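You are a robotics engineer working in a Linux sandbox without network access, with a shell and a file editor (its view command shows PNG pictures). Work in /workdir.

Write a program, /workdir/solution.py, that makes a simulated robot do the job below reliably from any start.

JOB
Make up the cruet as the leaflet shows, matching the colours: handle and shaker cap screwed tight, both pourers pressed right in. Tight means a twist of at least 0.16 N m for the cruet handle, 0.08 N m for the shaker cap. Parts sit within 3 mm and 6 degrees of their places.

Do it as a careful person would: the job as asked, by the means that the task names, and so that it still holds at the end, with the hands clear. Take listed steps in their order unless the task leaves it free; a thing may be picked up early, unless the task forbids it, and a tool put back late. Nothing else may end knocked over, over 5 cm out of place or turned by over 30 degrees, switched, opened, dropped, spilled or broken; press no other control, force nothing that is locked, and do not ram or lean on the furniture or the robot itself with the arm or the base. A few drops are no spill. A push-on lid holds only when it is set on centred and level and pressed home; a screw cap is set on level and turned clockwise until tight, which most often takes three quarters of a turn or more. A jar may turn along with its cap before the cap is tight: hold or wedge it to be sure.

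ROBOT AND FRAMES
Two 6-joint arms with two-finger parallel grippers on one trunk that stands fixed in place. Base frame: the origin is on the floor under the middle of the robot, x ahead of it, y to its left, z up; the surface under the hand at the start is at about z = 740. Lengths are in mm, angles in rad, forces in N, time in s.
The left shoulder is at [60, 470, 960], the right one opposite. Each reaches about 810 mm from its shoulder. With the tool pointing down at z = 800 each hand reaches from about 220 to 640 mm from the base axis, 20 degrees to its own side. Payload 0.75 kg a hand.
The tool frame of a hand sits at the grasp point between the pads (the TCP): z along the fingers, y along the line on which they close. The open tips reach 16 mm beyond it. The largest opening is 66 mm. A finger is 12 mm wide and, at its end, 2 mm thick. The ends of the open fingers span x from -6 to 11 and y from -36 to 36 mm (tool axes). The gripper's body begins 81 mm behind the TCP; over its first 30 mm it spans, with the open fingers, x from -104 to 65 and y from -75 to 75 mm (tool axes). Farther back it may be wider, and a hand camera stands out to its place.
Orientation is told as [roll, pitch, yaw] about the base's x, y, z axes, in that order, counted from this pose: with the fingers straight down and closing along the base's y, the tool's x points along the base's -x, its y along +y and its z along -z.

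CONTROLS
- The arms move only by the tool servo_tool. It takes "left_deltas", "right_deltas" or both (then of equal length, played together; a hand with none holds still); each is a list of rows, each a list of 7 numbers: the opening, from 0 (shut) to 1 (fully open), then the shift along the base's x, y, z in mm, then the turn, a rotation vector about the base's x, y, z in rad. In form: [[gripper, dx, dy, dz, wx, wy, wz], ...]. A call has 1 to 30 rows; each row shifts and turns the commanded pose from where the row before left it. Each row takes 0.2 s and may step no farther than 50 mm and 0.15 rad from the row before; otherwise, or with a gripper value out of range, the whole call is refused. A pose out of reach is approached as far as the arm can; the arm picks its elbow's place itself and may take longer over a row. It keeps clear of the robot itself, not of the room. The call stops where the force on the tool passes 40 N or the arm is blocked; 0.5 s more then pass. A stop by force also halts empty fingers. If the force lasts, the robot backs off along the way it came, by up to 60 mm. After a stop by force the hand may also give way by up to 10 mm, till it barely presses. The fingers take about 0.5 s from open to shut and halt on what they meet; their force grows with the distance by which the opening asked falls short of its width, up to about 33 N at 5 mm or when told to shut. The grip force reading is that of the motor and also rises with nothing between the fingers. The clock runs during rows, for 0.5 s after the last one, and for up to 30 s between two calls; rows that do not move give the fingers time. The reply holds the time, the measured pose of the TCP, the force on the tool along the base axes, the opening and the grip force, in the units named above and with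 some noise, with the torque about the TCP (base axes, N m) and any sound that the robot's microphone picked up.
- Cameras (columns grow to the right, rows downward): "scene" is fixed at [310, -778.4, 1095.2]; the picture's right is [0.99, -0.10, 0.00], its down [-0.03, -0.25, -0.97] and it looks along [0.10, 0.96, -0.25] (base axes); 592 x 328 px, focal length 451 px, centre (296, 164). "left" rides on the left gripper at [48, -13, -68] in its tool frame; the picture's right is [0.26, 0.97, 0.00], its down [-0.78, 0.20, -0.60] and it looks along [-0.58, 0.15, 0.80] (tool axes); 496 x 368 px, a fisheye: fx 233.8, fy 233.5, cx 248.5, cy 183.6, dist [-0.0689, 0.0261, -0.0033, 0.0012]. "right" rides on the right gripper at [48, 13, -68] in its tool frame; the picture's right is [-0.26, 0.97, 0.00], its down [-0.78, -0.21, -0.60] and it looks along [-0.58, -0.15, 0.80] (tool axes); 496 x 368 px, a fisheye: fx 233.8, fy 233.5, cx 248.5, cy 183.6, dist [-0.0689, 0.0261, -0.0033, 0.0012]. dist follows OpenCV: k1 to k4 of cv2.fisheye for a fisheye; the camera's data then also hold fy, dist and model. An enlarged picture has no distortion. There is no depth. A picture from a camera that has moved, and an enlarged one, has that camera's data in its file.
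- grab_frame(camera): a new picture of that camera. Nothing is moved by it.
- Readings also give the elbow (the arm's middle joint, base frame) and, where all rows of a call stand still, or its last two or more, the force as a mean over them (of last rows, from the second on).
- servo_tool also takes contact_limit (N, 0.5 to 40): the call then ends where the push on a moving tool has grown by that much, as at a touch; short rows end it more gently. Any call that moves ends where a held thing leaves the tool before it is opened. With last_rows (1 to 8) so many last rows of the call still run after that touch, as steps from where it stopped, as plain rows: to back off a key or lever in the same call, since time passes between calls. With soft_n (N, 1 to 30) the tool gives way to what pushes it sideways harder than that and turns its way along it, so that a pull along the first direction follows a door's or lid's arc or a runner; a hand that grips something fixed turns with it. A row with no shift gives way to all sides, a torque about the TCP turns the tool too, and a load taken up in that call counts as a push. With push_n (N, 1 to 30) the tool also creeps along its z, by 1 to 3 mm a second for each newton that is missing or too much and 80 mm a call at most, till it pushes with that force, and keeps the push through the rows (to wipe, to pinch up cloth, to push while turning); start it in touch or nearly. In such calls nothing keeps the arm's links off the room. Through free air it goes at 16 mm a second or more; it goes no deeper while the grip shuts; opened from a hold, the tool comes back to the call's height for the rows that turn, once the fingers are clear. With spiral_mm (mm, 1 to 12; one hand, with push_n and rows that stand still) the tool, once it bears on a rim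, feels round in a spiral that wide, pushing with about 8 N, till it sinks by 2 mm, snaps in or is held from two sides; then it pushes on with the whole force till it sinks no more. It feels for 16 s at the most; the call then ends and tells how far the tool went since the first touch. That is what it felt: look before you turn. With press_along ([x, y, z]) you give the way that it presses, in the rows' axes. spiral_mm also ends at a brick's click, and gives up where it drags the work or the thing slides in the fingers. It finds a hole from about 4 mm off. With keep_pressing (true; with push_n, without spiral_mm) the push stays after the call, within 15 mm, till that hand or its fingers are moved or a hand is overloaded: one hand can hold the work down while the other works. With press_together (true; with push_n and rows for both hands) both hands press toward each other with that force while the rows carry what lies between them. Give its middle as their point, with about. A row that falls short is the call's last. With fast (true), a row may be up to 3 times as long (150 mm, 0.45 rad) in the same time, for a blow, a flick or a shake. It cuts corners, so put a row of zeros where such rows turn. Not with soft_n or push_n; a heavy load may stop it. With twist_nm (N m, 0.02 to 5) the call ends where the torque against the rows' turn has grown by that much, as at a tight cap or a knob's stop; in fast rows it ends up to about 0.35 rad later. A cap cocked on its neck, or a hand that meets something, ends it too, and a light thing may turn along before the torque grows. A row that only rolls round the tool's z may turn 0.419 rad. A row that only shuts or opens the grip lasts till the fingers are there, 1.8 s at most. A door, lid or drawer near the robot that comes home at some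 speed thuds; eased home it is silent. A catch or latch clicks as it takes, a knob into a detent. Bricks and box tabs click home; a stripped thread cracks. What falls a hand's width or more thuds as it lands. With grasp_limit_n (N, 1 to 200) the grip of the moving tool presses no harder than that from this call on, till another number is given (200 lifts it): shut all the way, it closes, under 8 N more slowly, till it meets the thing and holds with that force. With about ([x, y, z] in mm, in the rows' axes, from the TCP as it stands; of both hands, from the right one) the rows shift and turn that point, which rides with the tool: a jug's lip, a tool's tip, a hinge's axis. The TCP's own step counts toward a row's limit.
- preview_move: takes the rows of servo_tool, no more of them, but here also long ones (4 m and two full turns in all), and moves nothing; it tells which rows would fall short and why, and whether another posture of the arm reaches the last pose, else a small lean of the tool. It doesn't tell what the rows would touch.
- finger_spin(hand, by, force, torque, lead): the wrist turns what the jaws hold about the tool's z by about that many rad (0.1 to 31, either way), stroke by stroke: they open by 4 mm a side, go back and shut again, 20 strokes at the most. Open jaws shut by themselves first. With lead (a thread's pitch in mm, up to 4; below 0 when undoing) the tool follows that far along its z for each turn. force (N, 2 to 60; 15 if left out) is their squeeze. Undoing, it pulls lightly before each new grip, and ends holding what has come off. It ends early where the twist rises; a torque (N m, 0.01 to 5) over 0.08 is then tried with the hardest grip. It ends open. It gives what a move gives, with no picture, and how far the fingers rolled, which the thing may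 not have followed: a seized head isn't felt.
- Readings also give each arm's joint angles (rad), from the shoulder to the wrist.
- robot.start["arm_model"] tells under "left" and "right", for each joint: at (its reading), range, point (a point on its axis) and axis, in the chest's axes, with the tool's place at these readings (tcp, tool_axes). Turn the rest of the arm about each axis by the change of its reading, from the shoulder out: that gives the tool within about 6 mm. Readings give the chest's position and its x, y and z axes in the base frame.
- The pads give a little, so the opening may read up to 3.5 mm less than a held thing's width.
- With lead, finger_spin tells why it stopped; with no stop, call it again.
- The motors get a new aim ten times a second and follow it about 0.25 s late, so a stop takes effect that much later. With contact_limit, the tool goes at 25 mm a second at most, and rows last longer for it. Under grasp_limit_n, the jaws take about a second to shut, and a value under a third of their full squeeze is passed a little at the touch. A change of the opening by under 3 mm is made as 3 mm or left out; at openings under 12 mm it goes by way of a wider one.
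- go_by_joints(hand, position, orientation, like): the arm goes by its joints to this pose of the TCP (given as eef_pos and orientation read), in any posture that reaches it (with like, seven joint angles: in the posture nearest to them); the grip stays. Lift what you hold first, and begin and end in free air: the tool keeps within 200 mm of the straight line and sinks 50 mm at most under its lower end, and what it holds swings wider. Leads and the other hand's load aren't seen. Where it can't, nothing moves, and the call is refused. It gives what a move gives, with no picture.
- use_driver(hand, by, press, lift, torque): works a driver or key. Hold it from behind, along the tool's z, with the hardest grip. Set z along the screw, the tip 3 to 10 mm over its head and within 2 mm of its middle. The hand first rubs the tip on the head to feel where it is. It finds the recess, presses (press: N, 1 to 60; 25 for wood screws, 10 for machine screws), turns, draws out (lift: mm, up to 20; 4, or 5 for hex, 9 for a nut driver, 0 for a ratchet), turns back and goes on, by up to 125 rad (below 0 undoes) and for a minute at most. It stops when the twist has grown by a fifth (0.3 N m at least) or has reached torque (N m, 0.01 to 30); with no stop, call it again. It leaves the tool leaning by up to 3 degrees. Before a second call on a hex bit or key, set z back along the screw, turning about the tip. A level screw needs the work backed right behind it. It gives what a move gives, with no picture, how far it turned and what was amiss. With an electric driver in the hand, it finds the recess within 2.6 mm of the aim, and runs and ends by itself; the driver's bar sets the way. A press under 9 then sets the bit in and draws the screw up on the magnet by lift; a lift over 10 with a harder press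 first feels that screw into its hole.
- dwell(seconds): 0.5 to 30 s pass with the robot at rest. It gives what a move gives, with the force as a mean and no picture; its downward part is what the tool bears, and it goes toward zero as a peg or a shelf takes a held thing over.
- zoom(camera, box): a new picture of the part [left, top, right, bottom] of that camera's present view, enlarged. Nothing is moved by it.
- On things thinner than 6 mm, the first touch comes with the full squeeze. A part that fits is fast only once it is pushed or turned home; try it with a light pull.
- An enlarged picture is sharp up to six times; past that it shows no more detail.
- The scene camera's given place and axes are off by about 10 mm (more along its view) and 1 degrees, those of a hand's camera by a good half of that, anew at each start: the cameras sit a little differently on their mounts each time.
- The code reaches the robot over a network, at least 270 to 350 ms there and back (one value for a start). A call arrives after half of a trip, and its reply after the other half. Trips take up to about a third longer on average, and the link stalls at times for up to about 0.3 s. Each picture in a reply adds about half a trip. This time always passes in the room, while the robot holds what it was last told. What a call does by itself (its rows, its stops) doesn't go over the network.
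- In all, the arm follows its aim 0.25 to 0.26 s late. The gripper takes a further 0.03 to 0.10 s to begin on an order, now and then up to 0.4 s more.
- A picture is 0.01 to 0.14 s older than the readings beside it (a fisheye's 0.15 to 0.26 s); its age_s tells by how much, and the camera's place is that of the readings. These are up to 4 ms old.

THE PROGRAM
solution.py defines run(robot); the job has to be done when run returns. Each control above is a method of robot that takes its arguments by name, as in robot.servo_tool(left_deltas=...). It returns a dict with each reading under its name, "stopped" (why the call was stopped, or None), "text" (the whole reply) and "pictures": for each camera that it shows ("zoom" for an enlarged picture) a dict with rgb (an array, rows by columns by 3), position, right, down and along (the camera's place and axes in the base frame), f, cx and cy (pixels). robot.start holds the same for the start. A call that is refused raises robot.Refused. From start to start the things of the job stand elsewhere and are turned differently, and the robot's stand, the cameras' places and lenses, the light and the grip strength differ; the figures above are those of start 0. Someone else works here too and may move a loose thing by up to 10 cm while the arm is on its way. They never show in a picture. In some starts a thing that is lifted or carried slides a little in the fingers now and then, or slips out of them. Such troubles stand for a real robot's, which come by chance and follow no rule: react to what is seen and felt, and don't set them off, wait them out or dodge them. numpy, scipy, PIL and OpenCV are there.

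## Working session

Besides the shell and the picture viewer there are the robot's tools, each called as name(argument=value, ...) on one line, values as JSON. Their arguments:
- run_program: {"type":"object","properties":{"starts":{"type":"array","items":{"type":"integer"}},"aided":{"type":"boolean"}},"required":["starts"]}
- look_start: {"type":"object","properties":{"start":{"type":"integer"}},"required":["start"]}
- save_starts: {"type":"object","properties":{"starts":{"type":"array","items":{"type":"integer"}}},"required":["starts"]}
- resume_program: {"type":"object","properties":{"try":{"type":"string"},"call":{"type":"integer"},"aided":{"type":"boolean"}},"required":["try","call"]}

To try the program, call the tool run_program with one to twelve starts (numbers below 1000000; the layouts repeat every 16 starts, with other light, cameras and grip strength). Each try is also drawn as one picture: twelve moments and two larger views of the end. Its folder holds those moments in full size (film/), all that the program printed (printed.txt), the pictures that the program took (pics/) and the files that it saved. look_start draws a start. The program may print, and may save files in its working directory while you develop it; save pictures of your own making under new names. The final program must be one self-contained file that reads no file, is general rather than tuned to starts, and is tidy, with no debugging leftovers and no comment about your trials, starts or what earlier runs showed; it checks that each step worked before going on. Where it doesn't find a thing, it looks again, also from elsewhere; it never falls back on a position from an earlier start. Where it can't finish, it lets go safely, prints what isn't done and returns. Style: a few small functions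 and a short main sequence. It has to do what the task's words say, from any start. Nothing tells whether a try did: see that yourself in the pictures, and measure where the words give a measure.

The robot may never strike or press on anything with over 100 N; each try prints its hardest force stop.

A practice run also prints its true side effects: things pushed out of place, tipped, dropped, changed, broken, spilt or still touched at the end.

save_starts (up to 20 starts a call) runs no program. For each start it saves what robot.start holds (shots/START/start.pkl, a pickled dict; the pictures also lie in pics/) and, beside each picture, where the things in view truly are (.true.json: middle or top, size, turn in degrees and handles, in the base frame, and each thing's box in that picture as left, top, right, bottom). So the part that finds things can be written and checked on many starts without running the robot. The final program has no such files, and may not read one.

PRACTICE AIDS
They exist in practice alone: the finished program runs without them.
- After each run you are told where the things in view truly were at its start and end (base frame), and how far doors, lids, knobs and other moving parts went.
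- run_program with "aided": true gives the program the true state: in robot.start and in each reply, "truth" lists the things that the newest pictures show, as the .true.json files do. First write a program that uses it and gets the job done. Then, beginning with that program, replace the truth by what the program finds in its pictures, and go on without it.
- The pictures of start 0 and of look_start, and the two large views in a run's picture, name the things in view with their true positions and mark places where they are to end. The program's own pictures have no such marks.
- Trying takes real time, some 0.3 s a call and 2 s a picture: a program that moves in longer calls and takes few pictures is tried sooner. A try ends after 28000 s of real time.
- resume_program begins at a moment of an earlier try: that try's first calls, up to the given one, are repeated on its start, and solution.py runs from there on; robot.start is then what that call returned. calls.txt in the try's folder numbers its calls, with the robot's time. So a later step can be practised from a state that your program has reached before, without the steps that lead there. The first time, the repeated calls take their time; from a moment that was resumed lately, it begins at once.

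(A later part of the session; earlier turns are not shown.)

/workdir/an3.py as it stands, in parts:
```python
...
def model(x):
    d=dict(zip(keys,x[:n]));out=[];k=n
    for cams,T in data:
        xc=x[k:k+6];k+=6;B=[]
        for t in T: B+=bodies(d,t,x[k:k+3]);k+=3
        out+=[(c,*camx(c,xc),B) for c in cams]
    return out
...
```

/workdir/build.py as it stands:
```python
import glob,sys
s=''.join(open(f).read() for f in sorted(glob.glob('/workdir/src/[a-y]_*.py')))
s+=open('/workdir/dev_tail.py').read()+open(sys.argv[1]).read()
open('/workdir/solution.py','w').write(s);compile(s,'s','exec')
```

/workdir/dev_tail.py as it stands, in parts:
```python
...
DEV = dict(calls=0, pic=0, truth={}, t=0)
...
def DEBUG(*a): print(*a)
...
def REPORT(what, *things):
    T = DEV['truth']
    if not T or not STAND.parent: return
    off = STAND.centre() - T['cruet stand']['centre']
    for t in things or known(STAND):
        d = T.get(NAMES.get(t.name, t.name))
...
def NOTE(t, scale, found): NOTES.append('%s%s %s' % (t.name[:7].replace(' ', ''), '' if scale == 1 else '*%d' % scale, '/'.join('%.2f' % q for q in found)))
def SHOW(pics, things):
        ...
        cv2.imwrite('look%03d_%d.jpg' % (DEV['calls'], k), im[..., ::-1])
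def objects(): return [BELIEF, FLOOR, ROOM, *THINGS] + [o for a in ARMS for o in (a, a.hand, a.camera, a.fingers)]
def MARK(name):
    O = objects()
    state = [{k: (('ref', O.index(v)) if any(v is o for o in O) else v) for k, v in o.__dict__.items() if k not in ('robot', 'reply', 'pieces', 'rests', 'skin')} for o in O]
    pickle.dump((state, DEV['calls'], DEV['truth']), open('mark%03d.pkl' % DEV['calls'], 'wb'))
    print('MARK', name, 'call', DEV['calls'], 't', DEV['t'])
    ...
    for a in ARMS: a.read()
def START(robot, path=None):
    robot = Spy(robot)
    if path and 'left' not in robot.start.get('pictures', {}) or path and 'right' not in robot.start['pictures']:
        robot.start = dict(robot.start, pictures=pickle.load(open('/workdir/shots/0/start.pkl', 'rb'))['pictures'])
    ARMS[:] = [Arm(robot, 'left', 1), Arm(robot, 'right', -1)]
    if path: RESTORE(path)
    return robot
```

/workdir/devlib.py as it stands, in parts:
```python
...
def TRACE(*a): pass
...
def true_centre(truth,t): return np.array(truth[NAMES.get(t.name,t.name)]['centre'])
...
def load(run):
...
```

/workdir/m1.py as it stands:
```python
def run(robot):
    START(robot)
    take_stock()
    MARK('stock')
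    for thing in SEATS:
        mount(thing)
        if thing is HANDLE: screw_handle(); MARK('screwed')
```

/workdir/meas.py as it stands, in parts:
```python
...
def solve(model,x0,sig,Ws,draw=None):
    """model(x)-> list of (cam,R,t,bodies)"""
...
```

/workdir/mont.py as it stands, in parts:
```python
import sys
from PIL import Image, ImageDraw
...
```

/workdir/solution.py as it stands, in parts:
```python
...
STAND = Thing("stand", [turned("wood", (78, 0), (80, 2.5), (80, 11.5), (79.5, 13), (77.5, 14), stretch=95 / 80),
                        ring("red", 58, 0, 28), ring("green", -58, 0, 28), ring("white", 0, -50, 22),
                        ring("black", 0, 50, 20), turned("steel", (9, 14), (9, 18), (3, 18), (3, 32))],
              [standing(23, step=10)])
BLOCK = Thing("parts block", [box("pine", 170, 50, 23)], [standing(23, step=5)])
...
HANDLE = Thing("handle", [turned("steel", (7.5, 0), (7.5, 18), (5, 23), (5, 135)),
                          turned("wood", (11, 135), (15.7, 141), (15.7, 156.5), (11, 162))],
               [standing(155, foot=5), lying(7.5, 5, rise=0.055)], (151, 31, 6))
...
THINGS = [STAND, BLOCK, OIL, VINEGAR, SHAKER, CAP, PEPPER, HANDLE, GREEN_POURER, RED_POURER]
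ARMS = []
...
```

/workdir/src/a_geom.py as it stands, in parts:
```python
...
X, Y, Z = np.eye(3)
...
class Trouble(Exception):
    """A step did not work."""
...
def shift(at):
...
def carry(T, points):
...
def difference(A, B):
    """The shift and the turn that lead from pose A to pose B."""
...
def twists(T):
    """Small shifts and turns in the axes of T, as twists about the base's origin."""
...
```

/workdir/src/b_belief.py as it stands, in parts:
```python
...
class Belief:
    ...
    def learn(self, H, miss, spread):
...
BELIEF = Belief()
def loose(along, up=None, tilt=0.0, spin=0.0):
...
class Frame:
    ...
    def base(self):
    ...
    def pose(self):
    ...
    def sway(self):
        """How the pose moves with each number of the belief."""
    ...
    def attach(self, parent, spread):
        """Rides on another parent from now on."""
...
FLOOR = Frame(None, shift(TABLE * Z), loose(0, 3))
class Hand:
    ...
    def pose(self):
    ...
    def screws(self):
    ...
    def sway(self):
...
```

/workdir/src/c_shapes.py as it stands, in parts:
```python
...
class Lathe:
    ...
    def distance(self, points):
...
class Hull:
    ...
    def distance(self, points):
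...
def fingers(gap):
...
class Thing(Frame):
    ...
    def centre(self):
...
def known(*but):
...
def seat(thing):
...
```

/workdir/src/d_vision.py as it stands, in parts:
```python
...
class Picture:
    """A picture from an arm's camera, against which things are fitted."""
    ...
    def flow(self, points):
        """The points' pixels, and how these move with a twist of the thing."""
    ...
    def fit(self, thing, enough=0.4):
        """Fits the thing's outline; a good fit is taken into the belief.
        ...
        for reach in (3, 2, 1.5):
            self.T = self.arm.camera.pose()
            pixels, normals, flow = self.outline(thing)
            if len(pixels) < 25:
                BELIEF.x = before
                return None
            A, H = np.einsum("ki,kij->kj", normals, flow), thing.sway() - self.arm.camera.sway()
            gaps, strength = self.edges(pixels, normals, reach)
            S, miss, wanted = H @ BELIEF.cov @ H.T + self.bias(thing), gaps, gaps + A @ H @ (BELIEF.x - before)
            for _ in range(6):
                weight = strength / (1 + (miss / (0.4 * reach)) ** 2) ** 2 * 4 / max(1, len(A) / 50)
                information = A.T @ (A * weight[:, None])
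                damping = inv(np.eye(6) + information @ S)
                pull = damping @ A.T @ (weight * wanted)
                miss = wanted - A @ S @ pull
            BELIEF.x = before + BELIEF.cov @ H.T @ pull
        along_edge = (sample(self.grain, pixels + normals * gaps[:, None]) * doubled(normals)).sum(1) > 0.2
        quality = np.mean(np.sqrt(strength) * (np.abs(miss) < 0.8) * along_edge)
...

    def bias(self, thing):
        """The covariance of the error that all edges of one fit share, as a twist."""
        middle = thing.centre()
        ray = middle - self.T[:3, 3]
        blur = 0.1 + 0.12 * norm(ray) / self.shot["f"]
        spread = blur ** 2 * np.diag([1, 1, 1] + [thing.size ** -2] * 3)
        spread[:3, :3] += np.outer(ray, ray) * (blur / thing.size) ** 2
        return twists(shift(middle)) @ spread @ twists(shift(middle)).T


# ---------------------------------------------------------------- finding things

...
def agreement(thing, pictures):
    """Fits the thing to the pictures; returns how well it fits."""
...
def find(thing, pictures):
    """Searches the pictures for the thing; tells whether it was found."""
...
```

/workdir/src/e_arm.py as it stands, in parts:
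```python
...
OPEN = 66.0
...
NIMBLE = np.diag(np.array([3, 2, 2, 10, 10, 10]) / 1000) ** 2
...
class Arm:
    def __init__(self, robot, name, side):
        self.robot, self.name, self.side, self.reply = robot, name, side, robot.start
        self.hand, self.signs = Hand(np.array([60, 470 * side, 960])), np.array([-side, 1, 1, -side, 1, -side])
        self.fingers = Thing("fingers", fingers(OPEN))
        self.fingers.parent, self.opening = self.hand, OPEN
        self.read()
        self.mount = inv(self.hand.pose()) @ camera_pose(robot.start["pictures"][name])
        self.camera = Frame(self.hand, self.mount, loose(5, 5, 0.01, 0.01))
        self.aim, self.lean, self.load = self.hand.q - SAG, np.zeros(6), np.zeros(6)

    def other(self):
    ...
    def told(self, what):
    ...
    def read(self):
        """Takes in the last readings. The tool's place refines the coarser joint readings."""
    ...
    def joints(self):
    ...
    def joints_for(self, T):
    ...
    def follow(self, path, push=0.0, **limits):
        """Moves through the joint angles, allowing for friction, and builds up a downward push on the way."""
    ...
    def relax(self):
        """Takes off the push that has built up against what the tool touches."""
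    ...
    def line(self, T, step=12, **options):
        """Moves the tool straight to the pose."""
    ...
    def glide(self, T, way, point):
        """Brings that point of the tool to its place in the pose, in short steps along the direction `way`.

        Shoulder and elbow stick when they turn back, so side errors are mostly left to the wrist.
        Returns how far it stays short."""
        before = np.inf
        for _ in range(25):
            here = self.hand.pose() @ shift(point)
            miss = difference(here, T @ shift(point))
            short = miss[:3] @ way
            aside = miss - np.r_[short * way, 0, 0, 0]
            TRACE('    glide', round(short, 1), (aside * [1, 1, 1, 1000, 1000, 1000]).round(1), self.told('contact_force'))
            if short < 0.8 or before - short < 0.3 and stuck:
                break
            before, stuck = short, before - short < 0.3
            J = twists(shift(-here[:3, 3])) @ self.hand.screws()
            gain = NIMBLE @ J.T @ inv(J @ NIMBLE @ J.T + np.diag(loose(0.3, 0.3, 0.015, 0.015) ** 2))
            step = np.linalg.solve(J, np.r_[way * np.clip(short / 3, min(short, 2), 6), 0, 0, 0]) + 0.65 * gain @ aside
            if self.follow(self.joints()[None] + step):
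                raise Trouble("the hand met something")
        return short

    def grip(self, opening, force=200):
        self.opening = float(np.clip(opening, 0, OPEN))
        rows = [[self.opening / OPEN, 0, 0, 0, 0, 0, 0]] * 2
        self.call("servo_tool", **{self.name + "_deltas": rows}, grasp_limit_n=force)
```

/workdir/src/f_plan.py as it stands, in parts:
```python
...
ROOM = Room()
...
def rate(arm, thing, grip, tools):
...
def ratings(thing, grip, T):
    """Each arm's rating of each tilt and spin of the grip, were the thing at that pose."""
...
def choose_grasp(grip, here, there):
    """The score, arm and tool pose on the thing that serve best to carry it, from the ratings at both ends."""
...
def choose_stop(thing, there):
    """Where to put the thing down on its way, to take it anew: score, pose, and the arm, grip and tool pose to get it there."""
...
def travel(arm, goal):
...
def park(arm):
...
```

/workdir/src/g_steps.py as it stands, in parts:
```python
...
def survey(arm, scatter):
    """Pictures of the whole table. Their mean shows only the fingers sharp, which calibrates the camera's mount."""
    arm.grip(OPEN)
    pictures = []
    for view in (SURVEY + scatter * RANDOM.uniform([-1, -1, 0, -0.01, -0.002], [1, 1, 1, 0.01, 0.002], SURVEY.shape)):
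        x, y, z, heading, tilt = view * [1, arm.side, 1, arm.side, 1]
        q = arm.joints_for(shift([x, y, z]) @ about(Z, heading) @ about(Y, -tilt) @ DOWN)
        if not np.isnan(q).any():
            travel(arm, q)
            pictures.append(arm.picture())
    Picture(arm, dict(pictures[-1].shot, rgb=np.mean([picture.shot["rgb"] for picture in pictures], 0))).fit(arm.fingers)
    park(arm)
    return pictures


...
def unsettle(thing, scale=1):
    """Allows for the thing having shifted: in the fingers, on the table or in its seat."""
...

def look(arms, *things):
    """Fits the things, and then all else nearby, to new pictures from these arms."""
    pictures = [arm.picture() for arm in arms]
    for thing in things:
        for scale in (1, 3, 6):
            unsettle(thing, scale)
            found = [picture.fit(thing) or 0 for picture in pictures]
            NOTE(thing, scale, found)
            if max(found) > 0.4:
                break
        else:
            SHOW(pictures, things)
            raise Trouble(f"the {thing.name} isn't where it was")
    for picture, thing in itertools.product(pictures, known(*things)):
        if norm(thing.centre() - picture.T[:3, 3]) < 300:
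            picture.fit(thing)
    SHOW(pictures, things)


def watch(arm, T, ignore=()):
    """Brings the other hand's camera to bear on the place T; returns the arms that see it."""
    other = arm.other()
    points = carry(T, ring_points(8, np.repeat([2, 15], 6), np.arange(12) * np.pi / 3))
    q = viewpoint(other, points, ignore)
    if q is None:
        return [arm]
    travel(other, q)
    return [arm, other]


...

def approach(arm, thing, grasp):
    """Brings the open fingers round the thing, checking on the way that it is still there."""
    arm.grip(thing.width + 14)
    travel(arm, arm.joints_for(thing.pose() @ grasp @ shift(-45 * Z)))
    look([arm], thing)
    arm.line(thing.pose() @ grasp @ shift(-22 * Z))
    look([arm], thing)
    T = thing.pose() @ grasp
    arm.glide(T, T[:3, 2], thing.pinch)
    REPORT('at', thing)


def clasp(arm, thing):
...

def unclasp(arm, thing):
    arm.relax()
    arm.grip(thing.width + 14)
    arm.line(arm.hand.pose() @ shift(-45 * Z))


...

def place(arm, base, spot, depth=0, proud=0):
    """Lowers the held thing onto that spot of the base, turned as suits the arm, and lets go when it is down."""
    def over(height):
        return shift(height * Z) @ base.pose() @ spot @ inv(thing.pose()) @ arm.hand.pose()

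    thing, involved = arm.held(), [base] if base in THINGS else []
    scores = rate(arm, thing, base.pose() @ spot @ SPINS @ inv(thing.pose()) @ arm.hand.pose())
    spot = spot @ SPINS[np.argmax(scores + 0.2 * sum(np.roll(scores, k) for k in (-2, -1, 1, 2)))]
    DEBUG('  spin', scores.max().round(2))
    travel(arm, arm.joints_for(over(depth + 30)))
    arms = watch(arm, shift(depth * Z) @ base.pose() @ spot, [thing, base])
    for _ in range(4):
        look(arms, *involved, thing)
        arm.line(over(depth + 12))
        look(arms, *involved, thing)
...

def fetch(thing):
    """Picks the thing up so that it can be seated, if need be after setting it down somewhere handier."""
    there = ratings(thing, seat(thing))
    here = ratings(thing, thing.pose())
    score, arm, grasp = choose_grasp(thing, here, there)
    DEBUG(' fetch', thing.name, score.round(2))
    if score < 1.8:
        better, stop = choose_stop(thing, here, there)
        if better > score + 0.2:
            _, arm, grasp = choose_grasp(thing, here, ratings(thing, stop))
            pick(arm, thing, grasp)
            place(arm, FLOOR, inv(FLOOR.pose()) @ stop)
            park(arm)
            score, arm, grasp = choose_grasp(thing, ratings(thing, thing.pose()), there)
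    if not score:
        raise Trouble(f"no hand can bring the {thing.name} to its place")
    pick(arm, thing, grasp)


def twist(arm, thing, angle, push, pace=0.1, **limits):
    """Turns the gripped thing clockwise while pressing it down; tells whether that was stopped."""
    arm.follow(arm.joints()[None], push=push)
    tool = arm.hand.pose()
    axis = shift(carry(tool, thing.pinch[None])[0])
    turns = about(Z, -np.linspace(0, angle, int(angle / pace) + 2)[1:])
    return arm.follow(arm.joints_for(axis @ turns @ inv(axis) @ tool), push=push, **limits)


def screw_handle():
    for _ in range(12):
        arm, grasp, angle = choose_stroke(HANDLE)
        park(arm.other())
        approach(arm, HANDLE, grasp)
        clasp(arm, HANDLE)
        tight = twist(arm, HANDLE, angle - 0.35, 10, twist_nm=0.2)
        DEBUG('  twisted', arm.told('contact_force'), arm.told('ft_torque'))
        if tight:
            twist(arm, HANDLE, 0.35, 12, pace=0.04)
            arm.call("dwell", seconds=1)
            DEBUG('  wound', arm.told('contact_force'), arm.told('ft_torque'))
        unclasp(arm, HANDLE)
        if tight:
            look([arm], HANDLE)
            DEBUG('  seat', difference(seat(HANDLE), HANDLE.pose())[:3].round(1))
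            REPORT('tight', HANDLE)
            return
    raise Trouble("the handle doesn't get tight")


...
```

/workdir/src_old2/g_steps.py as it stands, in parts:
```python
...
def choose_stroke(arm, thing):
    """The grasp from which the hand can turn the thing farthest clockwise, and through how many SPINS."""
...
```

```bash
cd /workdir; python3 - <<'E'
def sub(f,a,b,n=1):
    s=open(f).read(); assert s.count(a)==n,(f,a,s.count(a)); open(f,'w').write(s.replace(a,b))
sub('src/e_arm.py','def grip(self, opening','def jaws(self, opening')
sub('src/e_arm.py','self.fingers.parent, self.opening = self.hand, OPEN','self.fingers.parent, self.opening, self.grip = self.hand, OPEN, None')
f='src/g_steps.py'
sub(f,'arm.grip(OPEN)','arm.jaws(OPEN)')
s=open(f).read()
a=s.index('def approach(');b=s.index('def place(')
s=s[:a]+'''def clasp(arm, thing, grip, tool):
    """Brings the open fingers round the thing, checking on the way that it is still there, and shuts them."""
    park(arm.other())
    arm.grip = grip
    arm.jaws(grip.opening)
    travel(arm, arm.joints_for(thing.pose() @ tool @ shift(-45 * Z)))
    look([arm], thing)
    arm.line(thing.pose() @ tool @ shift(-22 * Z))
    look([arm], thing)
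    T = thing.pose() @ tool
    arm.glide(T, T[:3, 2], grip.pinch)
    REPORT('at', thing)
    arm.jaws(0)
    DEBUG('  gap', arm.gap, arm.told('grip_force'), arm.told('contact_force'))
    if not -4.5 < arm.gap - grip.width < 2:
        raise Trouble(f"missed the {thing.name}")


def unclasp(arm):
    arm.relax()
    arm.jaws(arm.grip.opening)
    arm.line(arm.hand.pose() @ shift(-45 * Z))


def pick(arm, thing, grip, tool):
    """Grips the thing, which centres it between the fingers, and lifts it."""
    DEBUG(' pick', thing.name, arm.name, grip.width, 'tilt', np.degrees(np.arccos(-tool[2, 2])).round() * np.sign(-tool[2, 0]))
    clasp(arm, thing, grip, tool)
    thing.attach(arm.hand, np.array([0.7, 2, 0.7, 0.02, 0.02, 0.02]))
    T, waist = arm.hand.pose(), carry(thing.pose(), grip.waist[None])[0]
    H = T[:3, 1] @ twists(shift(-waist))[:3] @ (thing.sway() - arm.hand.sway())
    DEBUG('  off centre', (T[:3, 1] @ (waist - T[:3, 3])).round(1))
    BELIEF.learn(H[None], [T[:3, 1] @ (T[:3, 3] - waist)], [0.4])
    if arm.line(shift(40 * Z) @ arm.hand.pose()):
        raise Trouble(f"can't lift the {thing.name}")
    if BLOCK.distance(waist - np.outer(np.arange(0, 160, 10), Z)).min() < 15:
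        unsettle(BLOCK, 3)
    look([arm], thing)
    REPORT('lifted', thing)


'''+s[b:]
s=s.replace("rate(arm, thing, base.pose()","rate(arm, thing, arm.grip, base.pose()").replace("unclasp(arm, thing)","unclasp(arm)").replace("unclasp(arm, HANDLE)","unclasp(arm)")
a=s.index('def fetch(');b=s.index('def twist(')
s=s[:a]+'''def fetch(thing):
    """Picks the thing up so that it can be seated, if need be after setting it down somewhere handier."""
    main = thing.grips[0]
    there = ratings(thing, main, seat(thing))
    score, arm, tool = choose_grasp(main, ratings(thing, main, thing.pose()), there)
    DEBUG(' fetch', thing.name, score.round(2))
    if score < 1.8:
        better, stop, carrier, grip, hold = choose_stop(thing, there)
        if better > score:
            pick(carrier, thing, grip, hold)
            place(carrier, FLOOR, inv(FLOOR.pose()) @ stop)
            park(carrier)
            park(carrier.other())
            score, arm, tool = choose_grasp(main, ratings(thing, main, thing.pose()), there)
    if not score:
        raise Trouble(f"no hand can bring the {thing.name} to its place")
    pick(arm, thing, main, tool)


'''+s[b:]
s=s.replace("carry(tool, thing.pinch[None])","carry(tool, arm.grip.pinch[None])").replace("def twist(arm, thing, angle","def twist(arm, angle").replace("twist(arm, HANDLE, ","twist(arm, ")
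s=s.replace('''        arm, grasp, angle = choose_stroke(HANDLE)
        park(arm.other())
        approach(arm, HANDLE, grasp)
        clasp(arm, HANDLE)
''','''        arm, tool, angle = choose_stroke(HANDLE)
        clasp(arm, HANDLE, HANDLE.grips[0], tool)
''')
open(f,'w').write(s)
sub('dev_tail.py',"def objects(): return [BELIEF, FLOOR, ROOM, *THINGS] +","def objects(): return [BELIEF, FLOOR, ROOM, *THINGS] + [g for t in THINGS for g in t.grips] +")
sub('dev_tail.py',"'pieces', 'rests', 'skin')","'pieces', 'rests', 'skin', 'grips', 'tools', 'width', 'waist', 'pinch', 'hub') and not (k == 'opening' and isinstance(o, Grip))")
E
python3 build.py m1.py
```

```text
(no output)
```

run_program(starts=[17], aided=true)

```text
start 17: the program crashed; ended at 222 s after 129 calls; force stops 0; side effects: none; picture: runs/020_start17/film.png
truly, at the start (base frame, mm): cruet stand middle [351.0, 85.0, 756.0], turned -97.0 degrees; oil bottle middle [481.0, 235.0, 793.0], turned 90.0 degrees; vinegar bottle middle [412.0, -127.0, 793.0], turned -18.0 degrees; salt shaker middle [402.0, 271.0, 767.0], turned -80.0 degrees; pepper pot middle [539.0, -120.0, 769.0], turned 74.0 degrees; cruet handle middle [543.0, 75.0, 826.0], turned 90.0 degrees; green pourer middle [565.0, 216.0, 751.0], turned -118.0 degrees; red pourer middle [485.0, 77.0, 751.0], turned 164.0 degrees; shaker cap middle [276.0, 248.0, 747.0], turned 85.0 degrees; cruet parts block middle [543.0, 75.0, 751.0], turned -90.0 degrees; burner bar middle [533.0, -208.0, 775.0], turned -90.0 degrees; burner bar middle [533.0, -242.0, 775.0], turned -90.0 degrees; burner bar middle [533.0, -276.0, 775.0], turned -90.0 degrees; slotted block middle [533.0, -242.0, 751.0], turned -90.0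 degrees
truly, at the end (base frame, mm): cruet stand middle [352.0, 85.0, 756.0], turned -97.0 degrees; oil bottle middle [481.0, 235.0, 793.0], turned 90.0 degrees; vinegar bottle middle [412.0, -127.0, 793.0], turned -18.0 degrees; salt shaker middle [402.0, 271.0, 767.0], turned -80.0 degrees; pepper pot middle [539.0, -120.0, 769.0], turned 74.0 degrees; cruet handle middle [316.0, 47.0, 761.0], turned -74.0 degrees; green pourer middle [565.0, 216.0, 751.0], turned -118.0 degrees; red pourer middle [485.0, 77.0, 751.0], turned 164.0 degrees; shaker cap middle [276.0, 248.0, 747.0], turned 85.0 degrees; cruet parts block middle [540.0, 76.0, 751.0], turned -90.0 degrees; burner bar middle [533.0, -208.0, 775.0], turned -90.0 degrees; burner bar middle [533.0, -242.0, 775.0], turned -90.0 degrees; slotted block middle [533.0, -242.0, 751.0], turned -90.0 degrees; cruet leaflet middle [725.0, 83.0, 873.0], turned -86.0 degrees; burner bar middle [533.0, -276.0, 775.0], turned -90.0 degrees; burner frame middle [555.0, -450.0, 794.0], turned -90.0 degrees
e err [ 2.9 -0.   0.4] tilt 1.2 1 true 540 77 860 yaw 90
  spin 1.0
  route 423
  look 49 stand 0.73/0.69 handle 0.71/0.30
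  look 52 stand 0.69/0.68 handle 0.67/0.37
  # over handle err [-0.9  0.6  1. ] tilt 0.3 2 true 353 84 864 yaw -7
  look 61 stand 0.67/0.69 handle 0.57/0.28
  down [-3.6 -6.6 15.  -1.4  1.4 -0.6] [ 4.9 -3.4 24.2]
  # down handle err [-2.5 -2.8  0.9] tilt 1.9 3 true 353 83 853 yaw -7
  look 65 stand 0.69/0.66 handle 0.61/0.24
  look 68 stand 0.67/0.66 handle 0.63/0.24
  # over handle err [-3.4 -3.3  0. ] tilt 1.6 5 true 355 86 866 yaw -6
  look 78 stand 0.71/0.67 handle 0.58/0.23
  down [-7.1 -8.   1.3 -3.4  3.1  0.7] [-1.8  2.   4.6]
  # down handle err [-7.6 -7.3  1. ] tilt 4.6 6 true 357 89 839 yaw -6
  look 82 stand 0.64/0.67 handle 0.50/0.13
  look 85 stand 0.69/0.68 handle 0.53/0.14
  # over handle err [-10.3  -9.2  -1.6] tilt 0.4 14 true 362 95 867 yaw -8
  look 94 stand 0.68/0.70 handle 0.53/0.21
  down [-6.  -5.7 -0.1 -1.9  2.1  0.6] [-1.3  1.2  1.4]
  # down handle err [-12.9 -12.1  -1.2] tilt 2.9 14 true 362 94 840 yaw -8
  look 98 stand 0.69/0.66 handle 0.45/0.14
  look 101 stand 0.71/0.69 handle 0.57/0.16
  # over handle err [-8.5 -7.  -1.1] tilt 3.2 14 true 367 93 869 yaw -9
  look 110 stand 0.71/0.69 handle 0.55/0.18
  down [-2.2 -1.8  0.6  0.9 -0.4 -0.1] [ 0.6 -1.2  2.3]
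  # down handle err [-9.6 -8.1 -0.5] tilt 1.0 13 true 359 90 840 yaw -10
MARK down handle call 110 t 181.2
  look 115 handle 0.24/0.13 handle*3 0.17/0.17 handle*6 0.44/0.19
  # released handle err [56.4 39.  71.4] tilt 2.3 94 true 316 47 761 yaw -74
MARK mounted handle call 115 t 187.2
  stroke left -10.0 120 170
  route 375
  look 120 handle 0.11 handle*3 0.35 handle*6 0.49
  look 122 handle 0.35 handle*3 0.52
  # at handle err [48.7 32.5 70.9] tilt 5.0 94 true 316 47 761 yaw -74
  gap 0.0 18.0 [ 0.2 -0.5  2.7]
Traceback (most recent call last):
  File "solution.py", line 1332, in run
    if thing is HANDLE: screw_handle(); MARK('screwed')
                        ~~~~~~~~~~~~^^
  File "solution.py", line 1244, in screw_handle
    clasp(arm, HANDLE, HANDLE.grips[0], tool)
    ~~~~~^^^^^^^^^^^^^^^^^^^^^^^^^^^^^^^^^^^^
  File "solution.py", line 1154, in clasp
    raise Trouble(f"missed the {thing.name}")
<run_path>.Trouble: missed the handle
```

```bash
cd /workdir; head -40 runs/020_start17/printed.txt | tail -22 | cut -c1-150; python3 mont.py 2 0.8 runs/020_start17/look049_0.jpg runs/020_start17/look049_1.jpg runs/020_start17/look052_0.jpg runs/020_start17/look052_1.jpg
```

```text
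  # stock red pou err [ 1.1 -0.9 -0. ] tilt 89.3 90 true 485 77 751 yaw 164
MARK stock call 30 t 69.8
 fetch handle 2.99
 pick handle left 31 tilt 20.0
  look 33 handle 0.64
  look 35 handle 0.64
  # at handle err [ 1.8 -0.2 -0.3] tilt 0.4 0 true 543 75 826 yaw 90
  gap 30.6 26.4 [-4.1  1.9 -0.1]
  off centre -0.3
  look 44 handle 0.64
  # lifted handle err [ 2.9 -0.   0.4] tilt 1.2 1 true 540 77 860 yaw 90
  spin 1.0
  route 423
  look 49 stand 0.73/0.69 handle 0.71/0.30
  look 52 stand 0.69/0.68 handle 0.67/0.37
  # over handle err [-0.9  0.6  1. ] tilt 0.3 2 true 353 84 864 yaw -7
  look 61 stand 0.67/0.69 handle 0.57/0.28
  down [-3.6 -6.6 15.  -1.4  1.4 -0.6] [ 4.9 -3.4 24.2]
  # down handle err [-2.5 -2.8  0.9] tilt 1.9 3 true 353 83 853 yaw -7
  look 65 stand 0.69/0.66 handle 0.61/0.24
  look 68 stand 0.67/0.66 handle 0.63/0.24
  # over handle err [-3.4 -3.3  0. ] tilt 1.6 5 true 355 86 866 yaw -6
```

View /workdir/v/m.png

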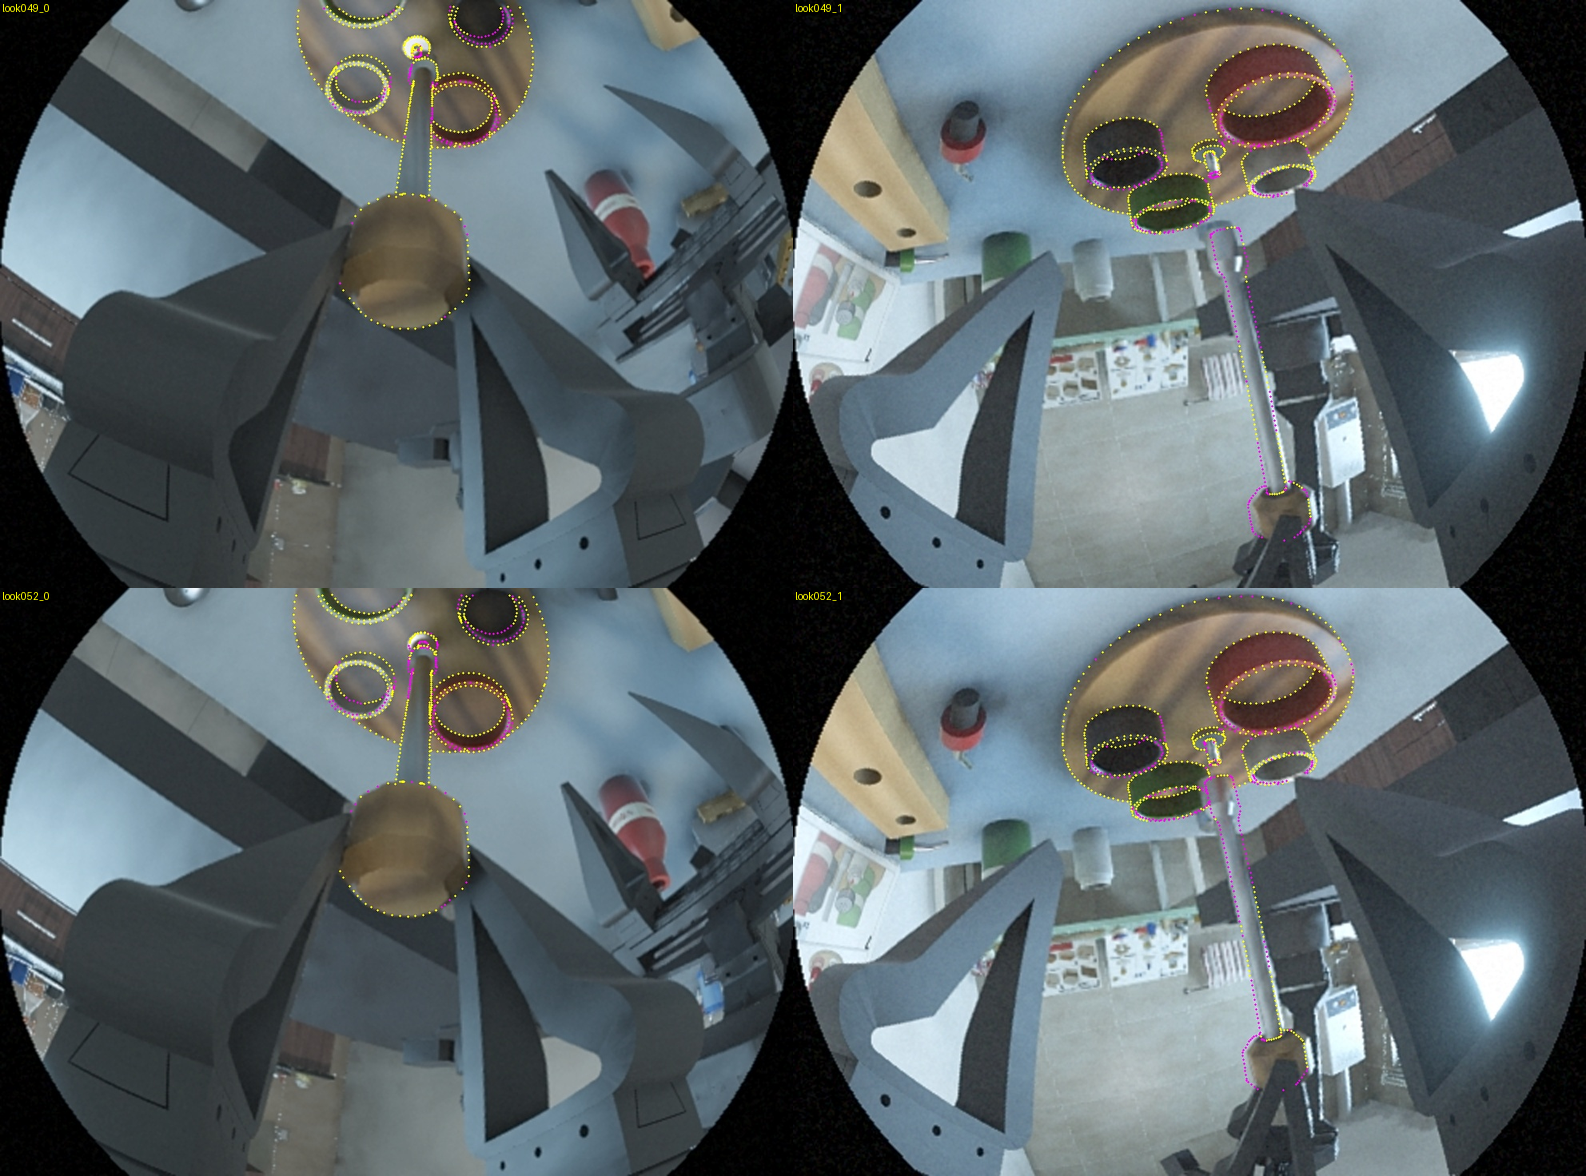

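```bash
cd /workdir; df -h . | tail -1; ls runs/020_start17/pics | head -50 | tail -8; cat runs/020_start17/pics/$(ls runs/020_start17/pics | grep json | tail -1); grep -n "" runs/020_start17/trace.txt | sed -n 5,40p | cut -c1-140
```

```text
/dev/vda        252G  1.8G   80G   3% /
069_right.json
069_right.png
078_left.json
078_left.png
079_right.json
079_right.png
083_left.json
083_left.png
{"position": [301.5, 28.3, 1005.7], "right": [-0.6309, 0.7757, -0.0112], "down": [0.6215, 0.514, 0.5913], "along": [0.4644, 0.3661, -0.8064], "f": 233.8, "cx": 248.5, "cy": 183.6, "fy": 233.5, "dist": [-0.0689, 0.0261, -0.0033, 0.0012], "model": "fisheye", "age_s": 0.172}5:39     glide 4.0 [  1.9   0.    0.5  -6.3 -11.    4.1] [-8.6  7.3 -1.3]
6:40     glide 1.4 [  2.5  -1.1   0.9 -10.8 -13.6   4.4] [-12.4   9.4  -0.6]
7:41     glide -0.6 [ 1.1 -0.1  0.3 -4.  -7.8  2.9] [-8.9  6.6 -0.3]
8:52     glide 26.0 [-0.7  0.3  0.   1.1 -4.7  0.4] [0.  0.  1.4]
9:53     glide 21.3 [ 0.2 -0.2  0.  -2.1 -2.4  0. ] [ 1.6 -1.1  2.9]
10:54     glide 15.4 [-0.9  0.4  0.  -2.  -0.7  0.6] [ 1.9 -0.6  5. ]
11:55     glide 15.2 [ 0.1  2.9  0.   5.8 -2.5 -0.1] [ 4.3 -4.3 12.7]
12:56     glide 14.8 [0.2 3.2 0.  8.4 1.1 0.6] [ 4.5 -2.2 16.1]
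13:57     glide 14.5 [-1.5  4.8  0.  15.1  8.2  2.2] [ 1.7 -3.1 18.4]
14:58     glide 14.4 [-1.8  5.1  0.  16.9 11.1  3.4] [ 2.9 -2.6 20.8]
15:59     glide 14.4 [-2.4  5.5  0.  18.4 12.9  2.5] [ 4.9 -3.4 24.2]
16:68     glide 27.1 [  2.    4.    0.   22.1 -19.3  -0.4] [ 8.3 -7.9 -0.4]
17:69     glide 24.0 [-0.4  2.7  0.  16.6 -7.4 -3.5] [ 4.2 -4.3  1.1]
18:70     glide 16.9 [ 0.5 -0.7  0.   8.6 -9.2 -4.9] [ 1.6 -1.9  1.8]
19:71     glide 10.3 [-0.3 -0.3  0.   9.4 -6.7 -3. ] [ 1.1 -1.4  2.3]
20:72     glide 6.2 [-0.5 -0.3  0.   8.4 -6.9 -1.1] [ 1.1 -0.9  2.4]
21:73     glide 5.1 [-0.5 -0.2  0.   8.1 -7.1 -1.6] [ 0.4 -0.7  2.5]
22:74     glide 2.7 [ 0.5 -1.6  0.   5.5 -8.  -1.6] [ 1.3 -1.5  3.5]
23:75     glide 1.4 [-0.1 -0.8  0.   6.8 -6.5 -0.4] [0.7 0.1 1.8]
24:76     glide 0.6 [ 0.6 -0.5  0.   6.9 -8.9 -0.8] [-1.8  2.   4.6]
25:85     glide 26.4 [ 0.5 -1.3  0.  -4.4 -1.2  2.8] [-6.4  8.  -2. ]
26:86     glide 22.0 [-1.3 -0.4  0.  -8.1  4.8  2.3] [ 0.1 -0.5  1.9]
27:87     glide 15.9 [-0.5 -0.8  0.  -8.7  4.8  0.6] [ 1.3 -1.2  2.3]
28:88     glide 10.8 [ 0.2  1.1  0.  -1.1  3.5 -4.7] [ 1.  -1.2  2.1]
29:89     glide 7.1 [ 0.8  0.6  0.  -1.4  3.4  0.2] [ 0.4 -1.7  2.7]
30:90     glide 5.0 [ 0.6  0.7  0.  -0.4  2.5 -1.2] [ 0.  -1.4  2.1]
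31:91     glide 2.2 [-0.2 -1.3  0.  -8.2  4.6  1.4] [-1.8  1.8  1.3]
32:92     glide 0.1 [ 1.  -0.5  0.  -7.2 -0.7 -0.5] [-1.3  1.2  1.4]
33:101     glide 29.0 [-10.1  -3.8   0.  -31.7  46.  -18.6] [ 7.8 -7.8  0.3]
34:102     glide 21.4 [ -1.9  -2.8   0.  -31.7  33.9 -16.1] [ 5.4 -5.7  1. ]
35:103     glide 19.2 [ -0.4  -0.9   0.  -25.3  30.3  -7. ] [ 1.2 -1.4  2.1]
36:104     glide 10.9 [  0.4  -0.6   0.  -26.1  26.4  -3.3] [-0.5  0.6  1.5]
37:105     glide 8.0 [  0.7  -0.1   0.  -26.5  23.9  -4.4] [ 0.6 -0.2  2.9]
38:106     glide 5.0 [  0.7   0.3   0.  -26.7  24.   -4.9] [ 0.2 -1.5  2.4]
39:107     glide 3.1 [ -0.    0.7   0.  -26.2  24.6  -2. ] [ 0.6 -2.   2.4]
40:108     glide 0.8 [  0.2   0.    0.  -27.7  23.7   0.2] [ 0.6 -1.2  2.3]
```

```bash
cd /workdir; for f in t7.py t8.py t10.py; do echo "== $f"; cat $f; done; ls runs/008_start16 runs/006_start14 runs/007_start4
```

```text
== t7.py
__name__='x';exec(open('t4.py').read())
# test error models: batch fit of camera poses (from truth-anchored fits) against the joint model
from scipy.optimize import least_squares
data=[]
for s in range(16,24):
    arms,table,TH,pics,truth=load(f'008_start{s}');BELIEF.cov[table.part,table.part]=0
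    Hand.PLAY=np.array([4,4,4,8,8,8])/1000
    for h,a in arms.items():
        P=[p for p in pics if p.arm is a]
        Picture(a,dict(P[0].shot,rgb=np.mean([p.shot['rgb'] for p in P],0))).fit(a.fingers,[])
    use=[n for n in TH if abs(truth[n][2,2])>.9]
    for n in use: TH[n].put(table,truth[n],loose(.4,.1,0,.007))
    for rep in range(2):
      out={'left':[],'right':[]}
      for p in pics:
        p.recall();oth=[p.arm.fingers]+[TH[n] for n in use]
        for n in use: p.fit(TH[n],oth)
        out[p.arm.name].append((p.q,p.arm.camera.pose()@inv(inv(p.arm.hand.pose())@p.arm.camera.pose()),camera_pose(p.shot)@inv(p.arm.mount)))
    for h in out: data.append((s,h,out[h]))
    Hand.PLAY=np.array([1.5,1.5,1.5,3,3,3])/1000
pickle.dump(data,open('t7.pkl','wb'))
== t8.py
exec(open('devlib.py').read())
np.set_printoptions(linewidth=200,suppress=True)
data=pickle.load(open('t7.pkl','rb'));D=[]
for s,h,o in data:
    sh=np.array([60,470 if h=='left' else -470,960.])
    e=np.array([joints_for(sh,T,1)-joints_for(sh,R,1) for q,T,R in o])*1000
    e*=[1,1,1,1,1,1] if h=='left' else [-1,1,1,-1,1,-1]
    D.append(e)
D=np.array(D);print('mean offset',D.mean((0,1)).round(1),'sd',D.mean(1).std(0).round(1))
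R=D-D.mean(1,keepdims=True);print('per pose mean\n',R.mean(0).round(1));print('per pose sd\n',R.std(0).round(1))
print(np.array([q for q,T,R in data[0][2]]).round(2))
print(R[:,:,1].round(0).T)
== t10.py
exec(open('devlib.py').read())
ims=[]
for s in (16,17,21,22):
    pics,truth=load(f'008_start{s}');DEBUG=lambda *a:None
    for a in ARMS:
        P=[p for p in pics if p.arm is a]
        Picture(a,dict(P[0].shot,rgb=np.mean([p.shot['rgb'] for p in P],0))).fit(a.fingers)
    assert any(find(STAND,[p]) for p in pics)
    for p in pics: p.recall();p.fit(STAND)
    for t in THINGS[1:]: find(t,pics)
    tot=0;cnt=0;rgb=0;c2=0
    for p in pics:
        p.recall();pts=PLAN+755*Z;u=p.project(pts)
        free=p.free*np.prod([1-p.cover(t.pose(),t.pieces) for t in known()],0)
        w=sample(free,u)*(300/norm(pts-p.T[:3,3],axis=2)).clip(0,1)**3
        busy=cv2.dilate(norm(grain(p.tint*.4),axis=2),np.ones((7,7)))
        tot=tot+w*sample(busy,u);cnt=cnt+w;rgb=rgb+w[...,None]*sample(p.shot['rgb'],u)
    b=tot/(cnt+.3);f=lambda m:np.ascontiguousarray(np.uint8(m).swapaxes(0,1)[::-1,::-1])
    ims+=[f(rgb/(cnt[...,None]+.01)),f(np.dstack([b*255]*3)),f(np.dstack([(cv2.GaussianBlur(b,(0,0),4)>.4)*255]*3))]
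mont(ims,3)
runs/006_start14:
calls.txt
film
film.png
log.pkl
pics
printed.txt
solution.py
start.pkl

runs/007_start4:
calls.txt
film
film.png
log.pkl
pics
printed.txt
solution.py
start.pkl

runs/008_start16:
calls.txt
film
film.png
log.pkl
pics
printed.txt
solution.py
```

```bash
cd /workdir; python3 - <<'E'
def sub(f,a,b,n=1):
    s=open(f).read(); assert s.count(a)==n,(f,a,s.count(a)); open(f,'w').write(s.replace(a,b))
f='src/d_vision.py'
s=open(f).read()
a=s.index('    def bias(');b=s.index('# ---------------------------------------------------------------- finding')
s=s[:a]+'''    def bias(self, thing, A, flow, strength):
        """The covariance of a fit's error, as a twist: neighbouring edge points share the errors of lens and model."""
        variance = 0.3 ** 2 + 0.25 ** 2 * (flow[..., :3] ** 2).sum((1, 2)) / 2
        trust = strength / variance * 10 / max(len(A), 50)
        back = inv(twists(shift(thing.centre())))
        return inv(A.T @ (A * trust[:, None]) + back.T @ np.diag(loose(4, 4, 0.1, 0.1) ** -2.0) @ back)


'''+s[b:]
s=s.replace('''            S, miss, wanted = H @ BELIEF.cov @ H.T + self.bias(thing), gaps, gaps + A @ H @ (BELIEF.x - before)
''','''            S = H @ BELIEF.cov @ H.T + self.bias(thing, A, flow, strength)
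            miss, wanted = gaps, gaps + A @ H @ (BELIEF.x - before)
''')
open(f,'w').write(s)
f='src/g_steps.py'
s=open(f).read()
a=s.index('def look(');b=s.index('def watch(')
s=s[:a]+'''def look(arms, *things):
    """Fits the things, and then all else nearby, to new pictures from these arms."""
    pictures = [arm.picture() for arm in arms]
    SNAP(pictures, things)
    for thing in things:
        for scale, enough in ((1, 0.4), (3, 0.5), (6, 0.55)):
            unsettle(thing, scale)
            found = [picture.fit(thing, enough) or 0 for picture in pictures]
            NOTE(thing, scale, found)
            if max(found) > enough:
                break
        else:
            SHOW(pictures, things)
            raise Trouble(f"the {thing.name} isn't where it was")
    for picture, thing in itertools.product(pictures, known(*things)):
        if norm(thing.centre() - picture.T[:3, 3]) < 300:
            picture.fit(thing)
    SHOW(pictures, things)


'''+s[b:]
s=s.replace("return [arm, other]","return [other, arm]")
open(f,'w').write(s)
f='src/e_arm.py'
s=open(f).read()
a=s.index('        before = np.inf');b=s.index('    def jaws')
s=s[:a]+'''        due = np.inf
        for _ in range(25):
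            here = self.hand.pose() @ shift(point)
            miss = difference(here, T @ shift(point))
            short = miss[:3] @ way
            aside = miss - np.r_[short * way, 0, 0, 0]
            TRACE('    glide', round(short, 1), round(due, 1), (aside * [1, 1, 1, 1000, 1000, 1000]).round(1), self.told('contact_force'))
            if short < 0.8 or short - due > 9:
                break
            onward = np.clip(short / 3, min(short, 2), 6)
            due = min(due, short) - onward
            J = twists(shift(-here[:3, 3])) @ self.hand.screws()
            gain = NIMBLE @ J.T @ inv(J @ NIMBLE @ J.T + np.diag(loose(0.3, 0.3, 0.015, 0.015) ** 2))
            step = np.linalg.solve(J, np.r_[way * onward, 0, 0, 0]) + 0.65 * gain @ aside
            if self.follow(self.joints()[None] + step):
                raise Trouble("the hand met something")
        return short

'''+s[b:]
open(f,'w').write(s)
f='dev_tail.py'
s=open(f).read()
a=s.index('def MARK');b=s.index('def START')
s=s[:a]+'''def STATE(room=True):
    O = objects()
    return [{k: (('ref', O.index(v)) if any(v is o for o in O) else v) for k, v in o.__dict__.items() if k not in ('robot', 'reply', 'pieces', 'rests', 'skin', 'grips', 'tools', 'width', 'waist', 'pinch', 'hub') and not (k == 'opening' and isinstance(o, Grip)) and (room or k != 'clutter')} for o in O]
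def SETSTATE(state):
    O = objects()
    for o, d in zip(O, state):
        o.__dict__.update({k: (O[v[1]] if isinstance(v, tuple) and v[:1] == ('ref',) else v) for k, v in d.items()})
    for a in ARMS: a.fingers.pieces = fingers(a.gap)
def MARK(name):
    pickle.dump((STATE(), DEV['calls'], DEV['truth']), open('mark%03d.pkl' % DEV['calls'], 'wb'))
    print('MARK', name, 'call', DEV['calls'], 't', DEV['t'])
def SNAP(pics, things):
    pickle.dump((STATE(False), [(ARMS.index(p.arm), p.q, p.shot) for p in pics], [THINGS.index(t) for t in things], DEV['truth']), open('snap%03d.pkl' % DEV['calls'], 'wb'))
def RESTORE(path):
    state, DEV['calls'], DEV['truth'] = pickle.load(open(path, 'rb')); SETSTATE(state)
    for a in ARMS: a.read()
'''+s[b:]
open(f,'w').write(s)
open('t12.py','w').write('''exec(open('devlib.py').read())
for s in (16,17,18,19,20,21,22,23):
    pics,truth=load(f'008_start{s}');DEBUG=lambda *a:None
    for a in ARMS:
        P=[p for p in pics if p.arm is a]
        Picture(a,dict(P[0].shot,rgb=np.mean([p.shot['rgb'] for p in P],0))).fit(a.fingers)
    assert any(find(STAND,[p]) for p in pics)
    agreement(STAND,pics)
    ok=[find(t,pics) for t in THINGS[1:]]
    off=STAND.centre()-true_centre(truth,STAND)
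    print(s,off.round(1),[(round(float(norm((carry(t.pose(),31*Z[None])[0] if 'pourer' in t.name else t.centre())-off-true_centre(truth,t))),1),round(float(agreement(t,pics)),2)) if o else None for t,o in zip(THINGS[1:],ok)],flush=True)
''')
E
python3 build.py m1.py; timeout 550 python3 t12.py
```

```text
16 [-0.8  3.  -4.4] [(2.1, 0.92), (1.9, 0.68), (5.1, 0.7), (2.6, 0.69), (2.3, 0.84), (6.0, 0.69), (5.5, 0.77), (4.0, 0.53), (5.0, 0.4)]
17 [-3.9  1.8 -4.3] [(0.9, 0.92), (2.3, 0.7), (3.1, 0.74), (2.0, 0.74), (1.2, 0.79), (4.4, 0.72), (4.2, 0.8), (3.2, 0.59), (2.6, 0.59)]
18 [ 0.4  0.5 -3.7] [(1.7, 0.89), (2.4, 0.64), (0.7, 0.68), (2.6, 0.67), (2.3, 0.84), (2.2, 0.65), (4.0, 0.8), (2.5, 0.55), (3.4, 0.56)]
19 [ 4.9  0.4 -3.5] [(1.1, 0.9), (1.0, 0.68), (2.2, 0.6), (1.8, 0.66), (1.6, 0.76), (2.6, 0.64), (3.3, 0.81), (2.5, 0.52), (2.5, 0.43)]
20 [-0.  -1.7 -5.4] [(1.9, 0.9), (1.5, 0.62), (2.4, 0.52), (1.1, 0.58), (1.1, 0.76), (1.6, 0.64), (2.4, 0.57), (3.3, 0.52), (2.7, 0.44)]
21 [-0.1  3.5 -5. ] [(2.6, 0.92), (4.2, 0.67), (3.5, 0.71), (4.1, 0.66), (3.1, 0.85), (6.3, 0.72), (4.5, 0.78), (4.7, 0.55), (5.0, 0.56)]
22 [-8.2  0.9 -5.2] [(1.4, 0.89), (2.3, 0.7), (3.2, 0.63), (2.2, 0.7), (1.0, 0.83), (2.2, 0.72), (4.7, 0.8), (4.9, 0.54), (2.7, 0.57)]
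23 [-3.8  0.6 -6.9] [(1.9, 0.91), (2.3, 0.64), (2.9, 0.65), (1.9, 0.7), (1.3, 0.82), (2.8, 0.64), (4.2, 0.78), (2.0, 0.57), (3.7, 0.49)]
```

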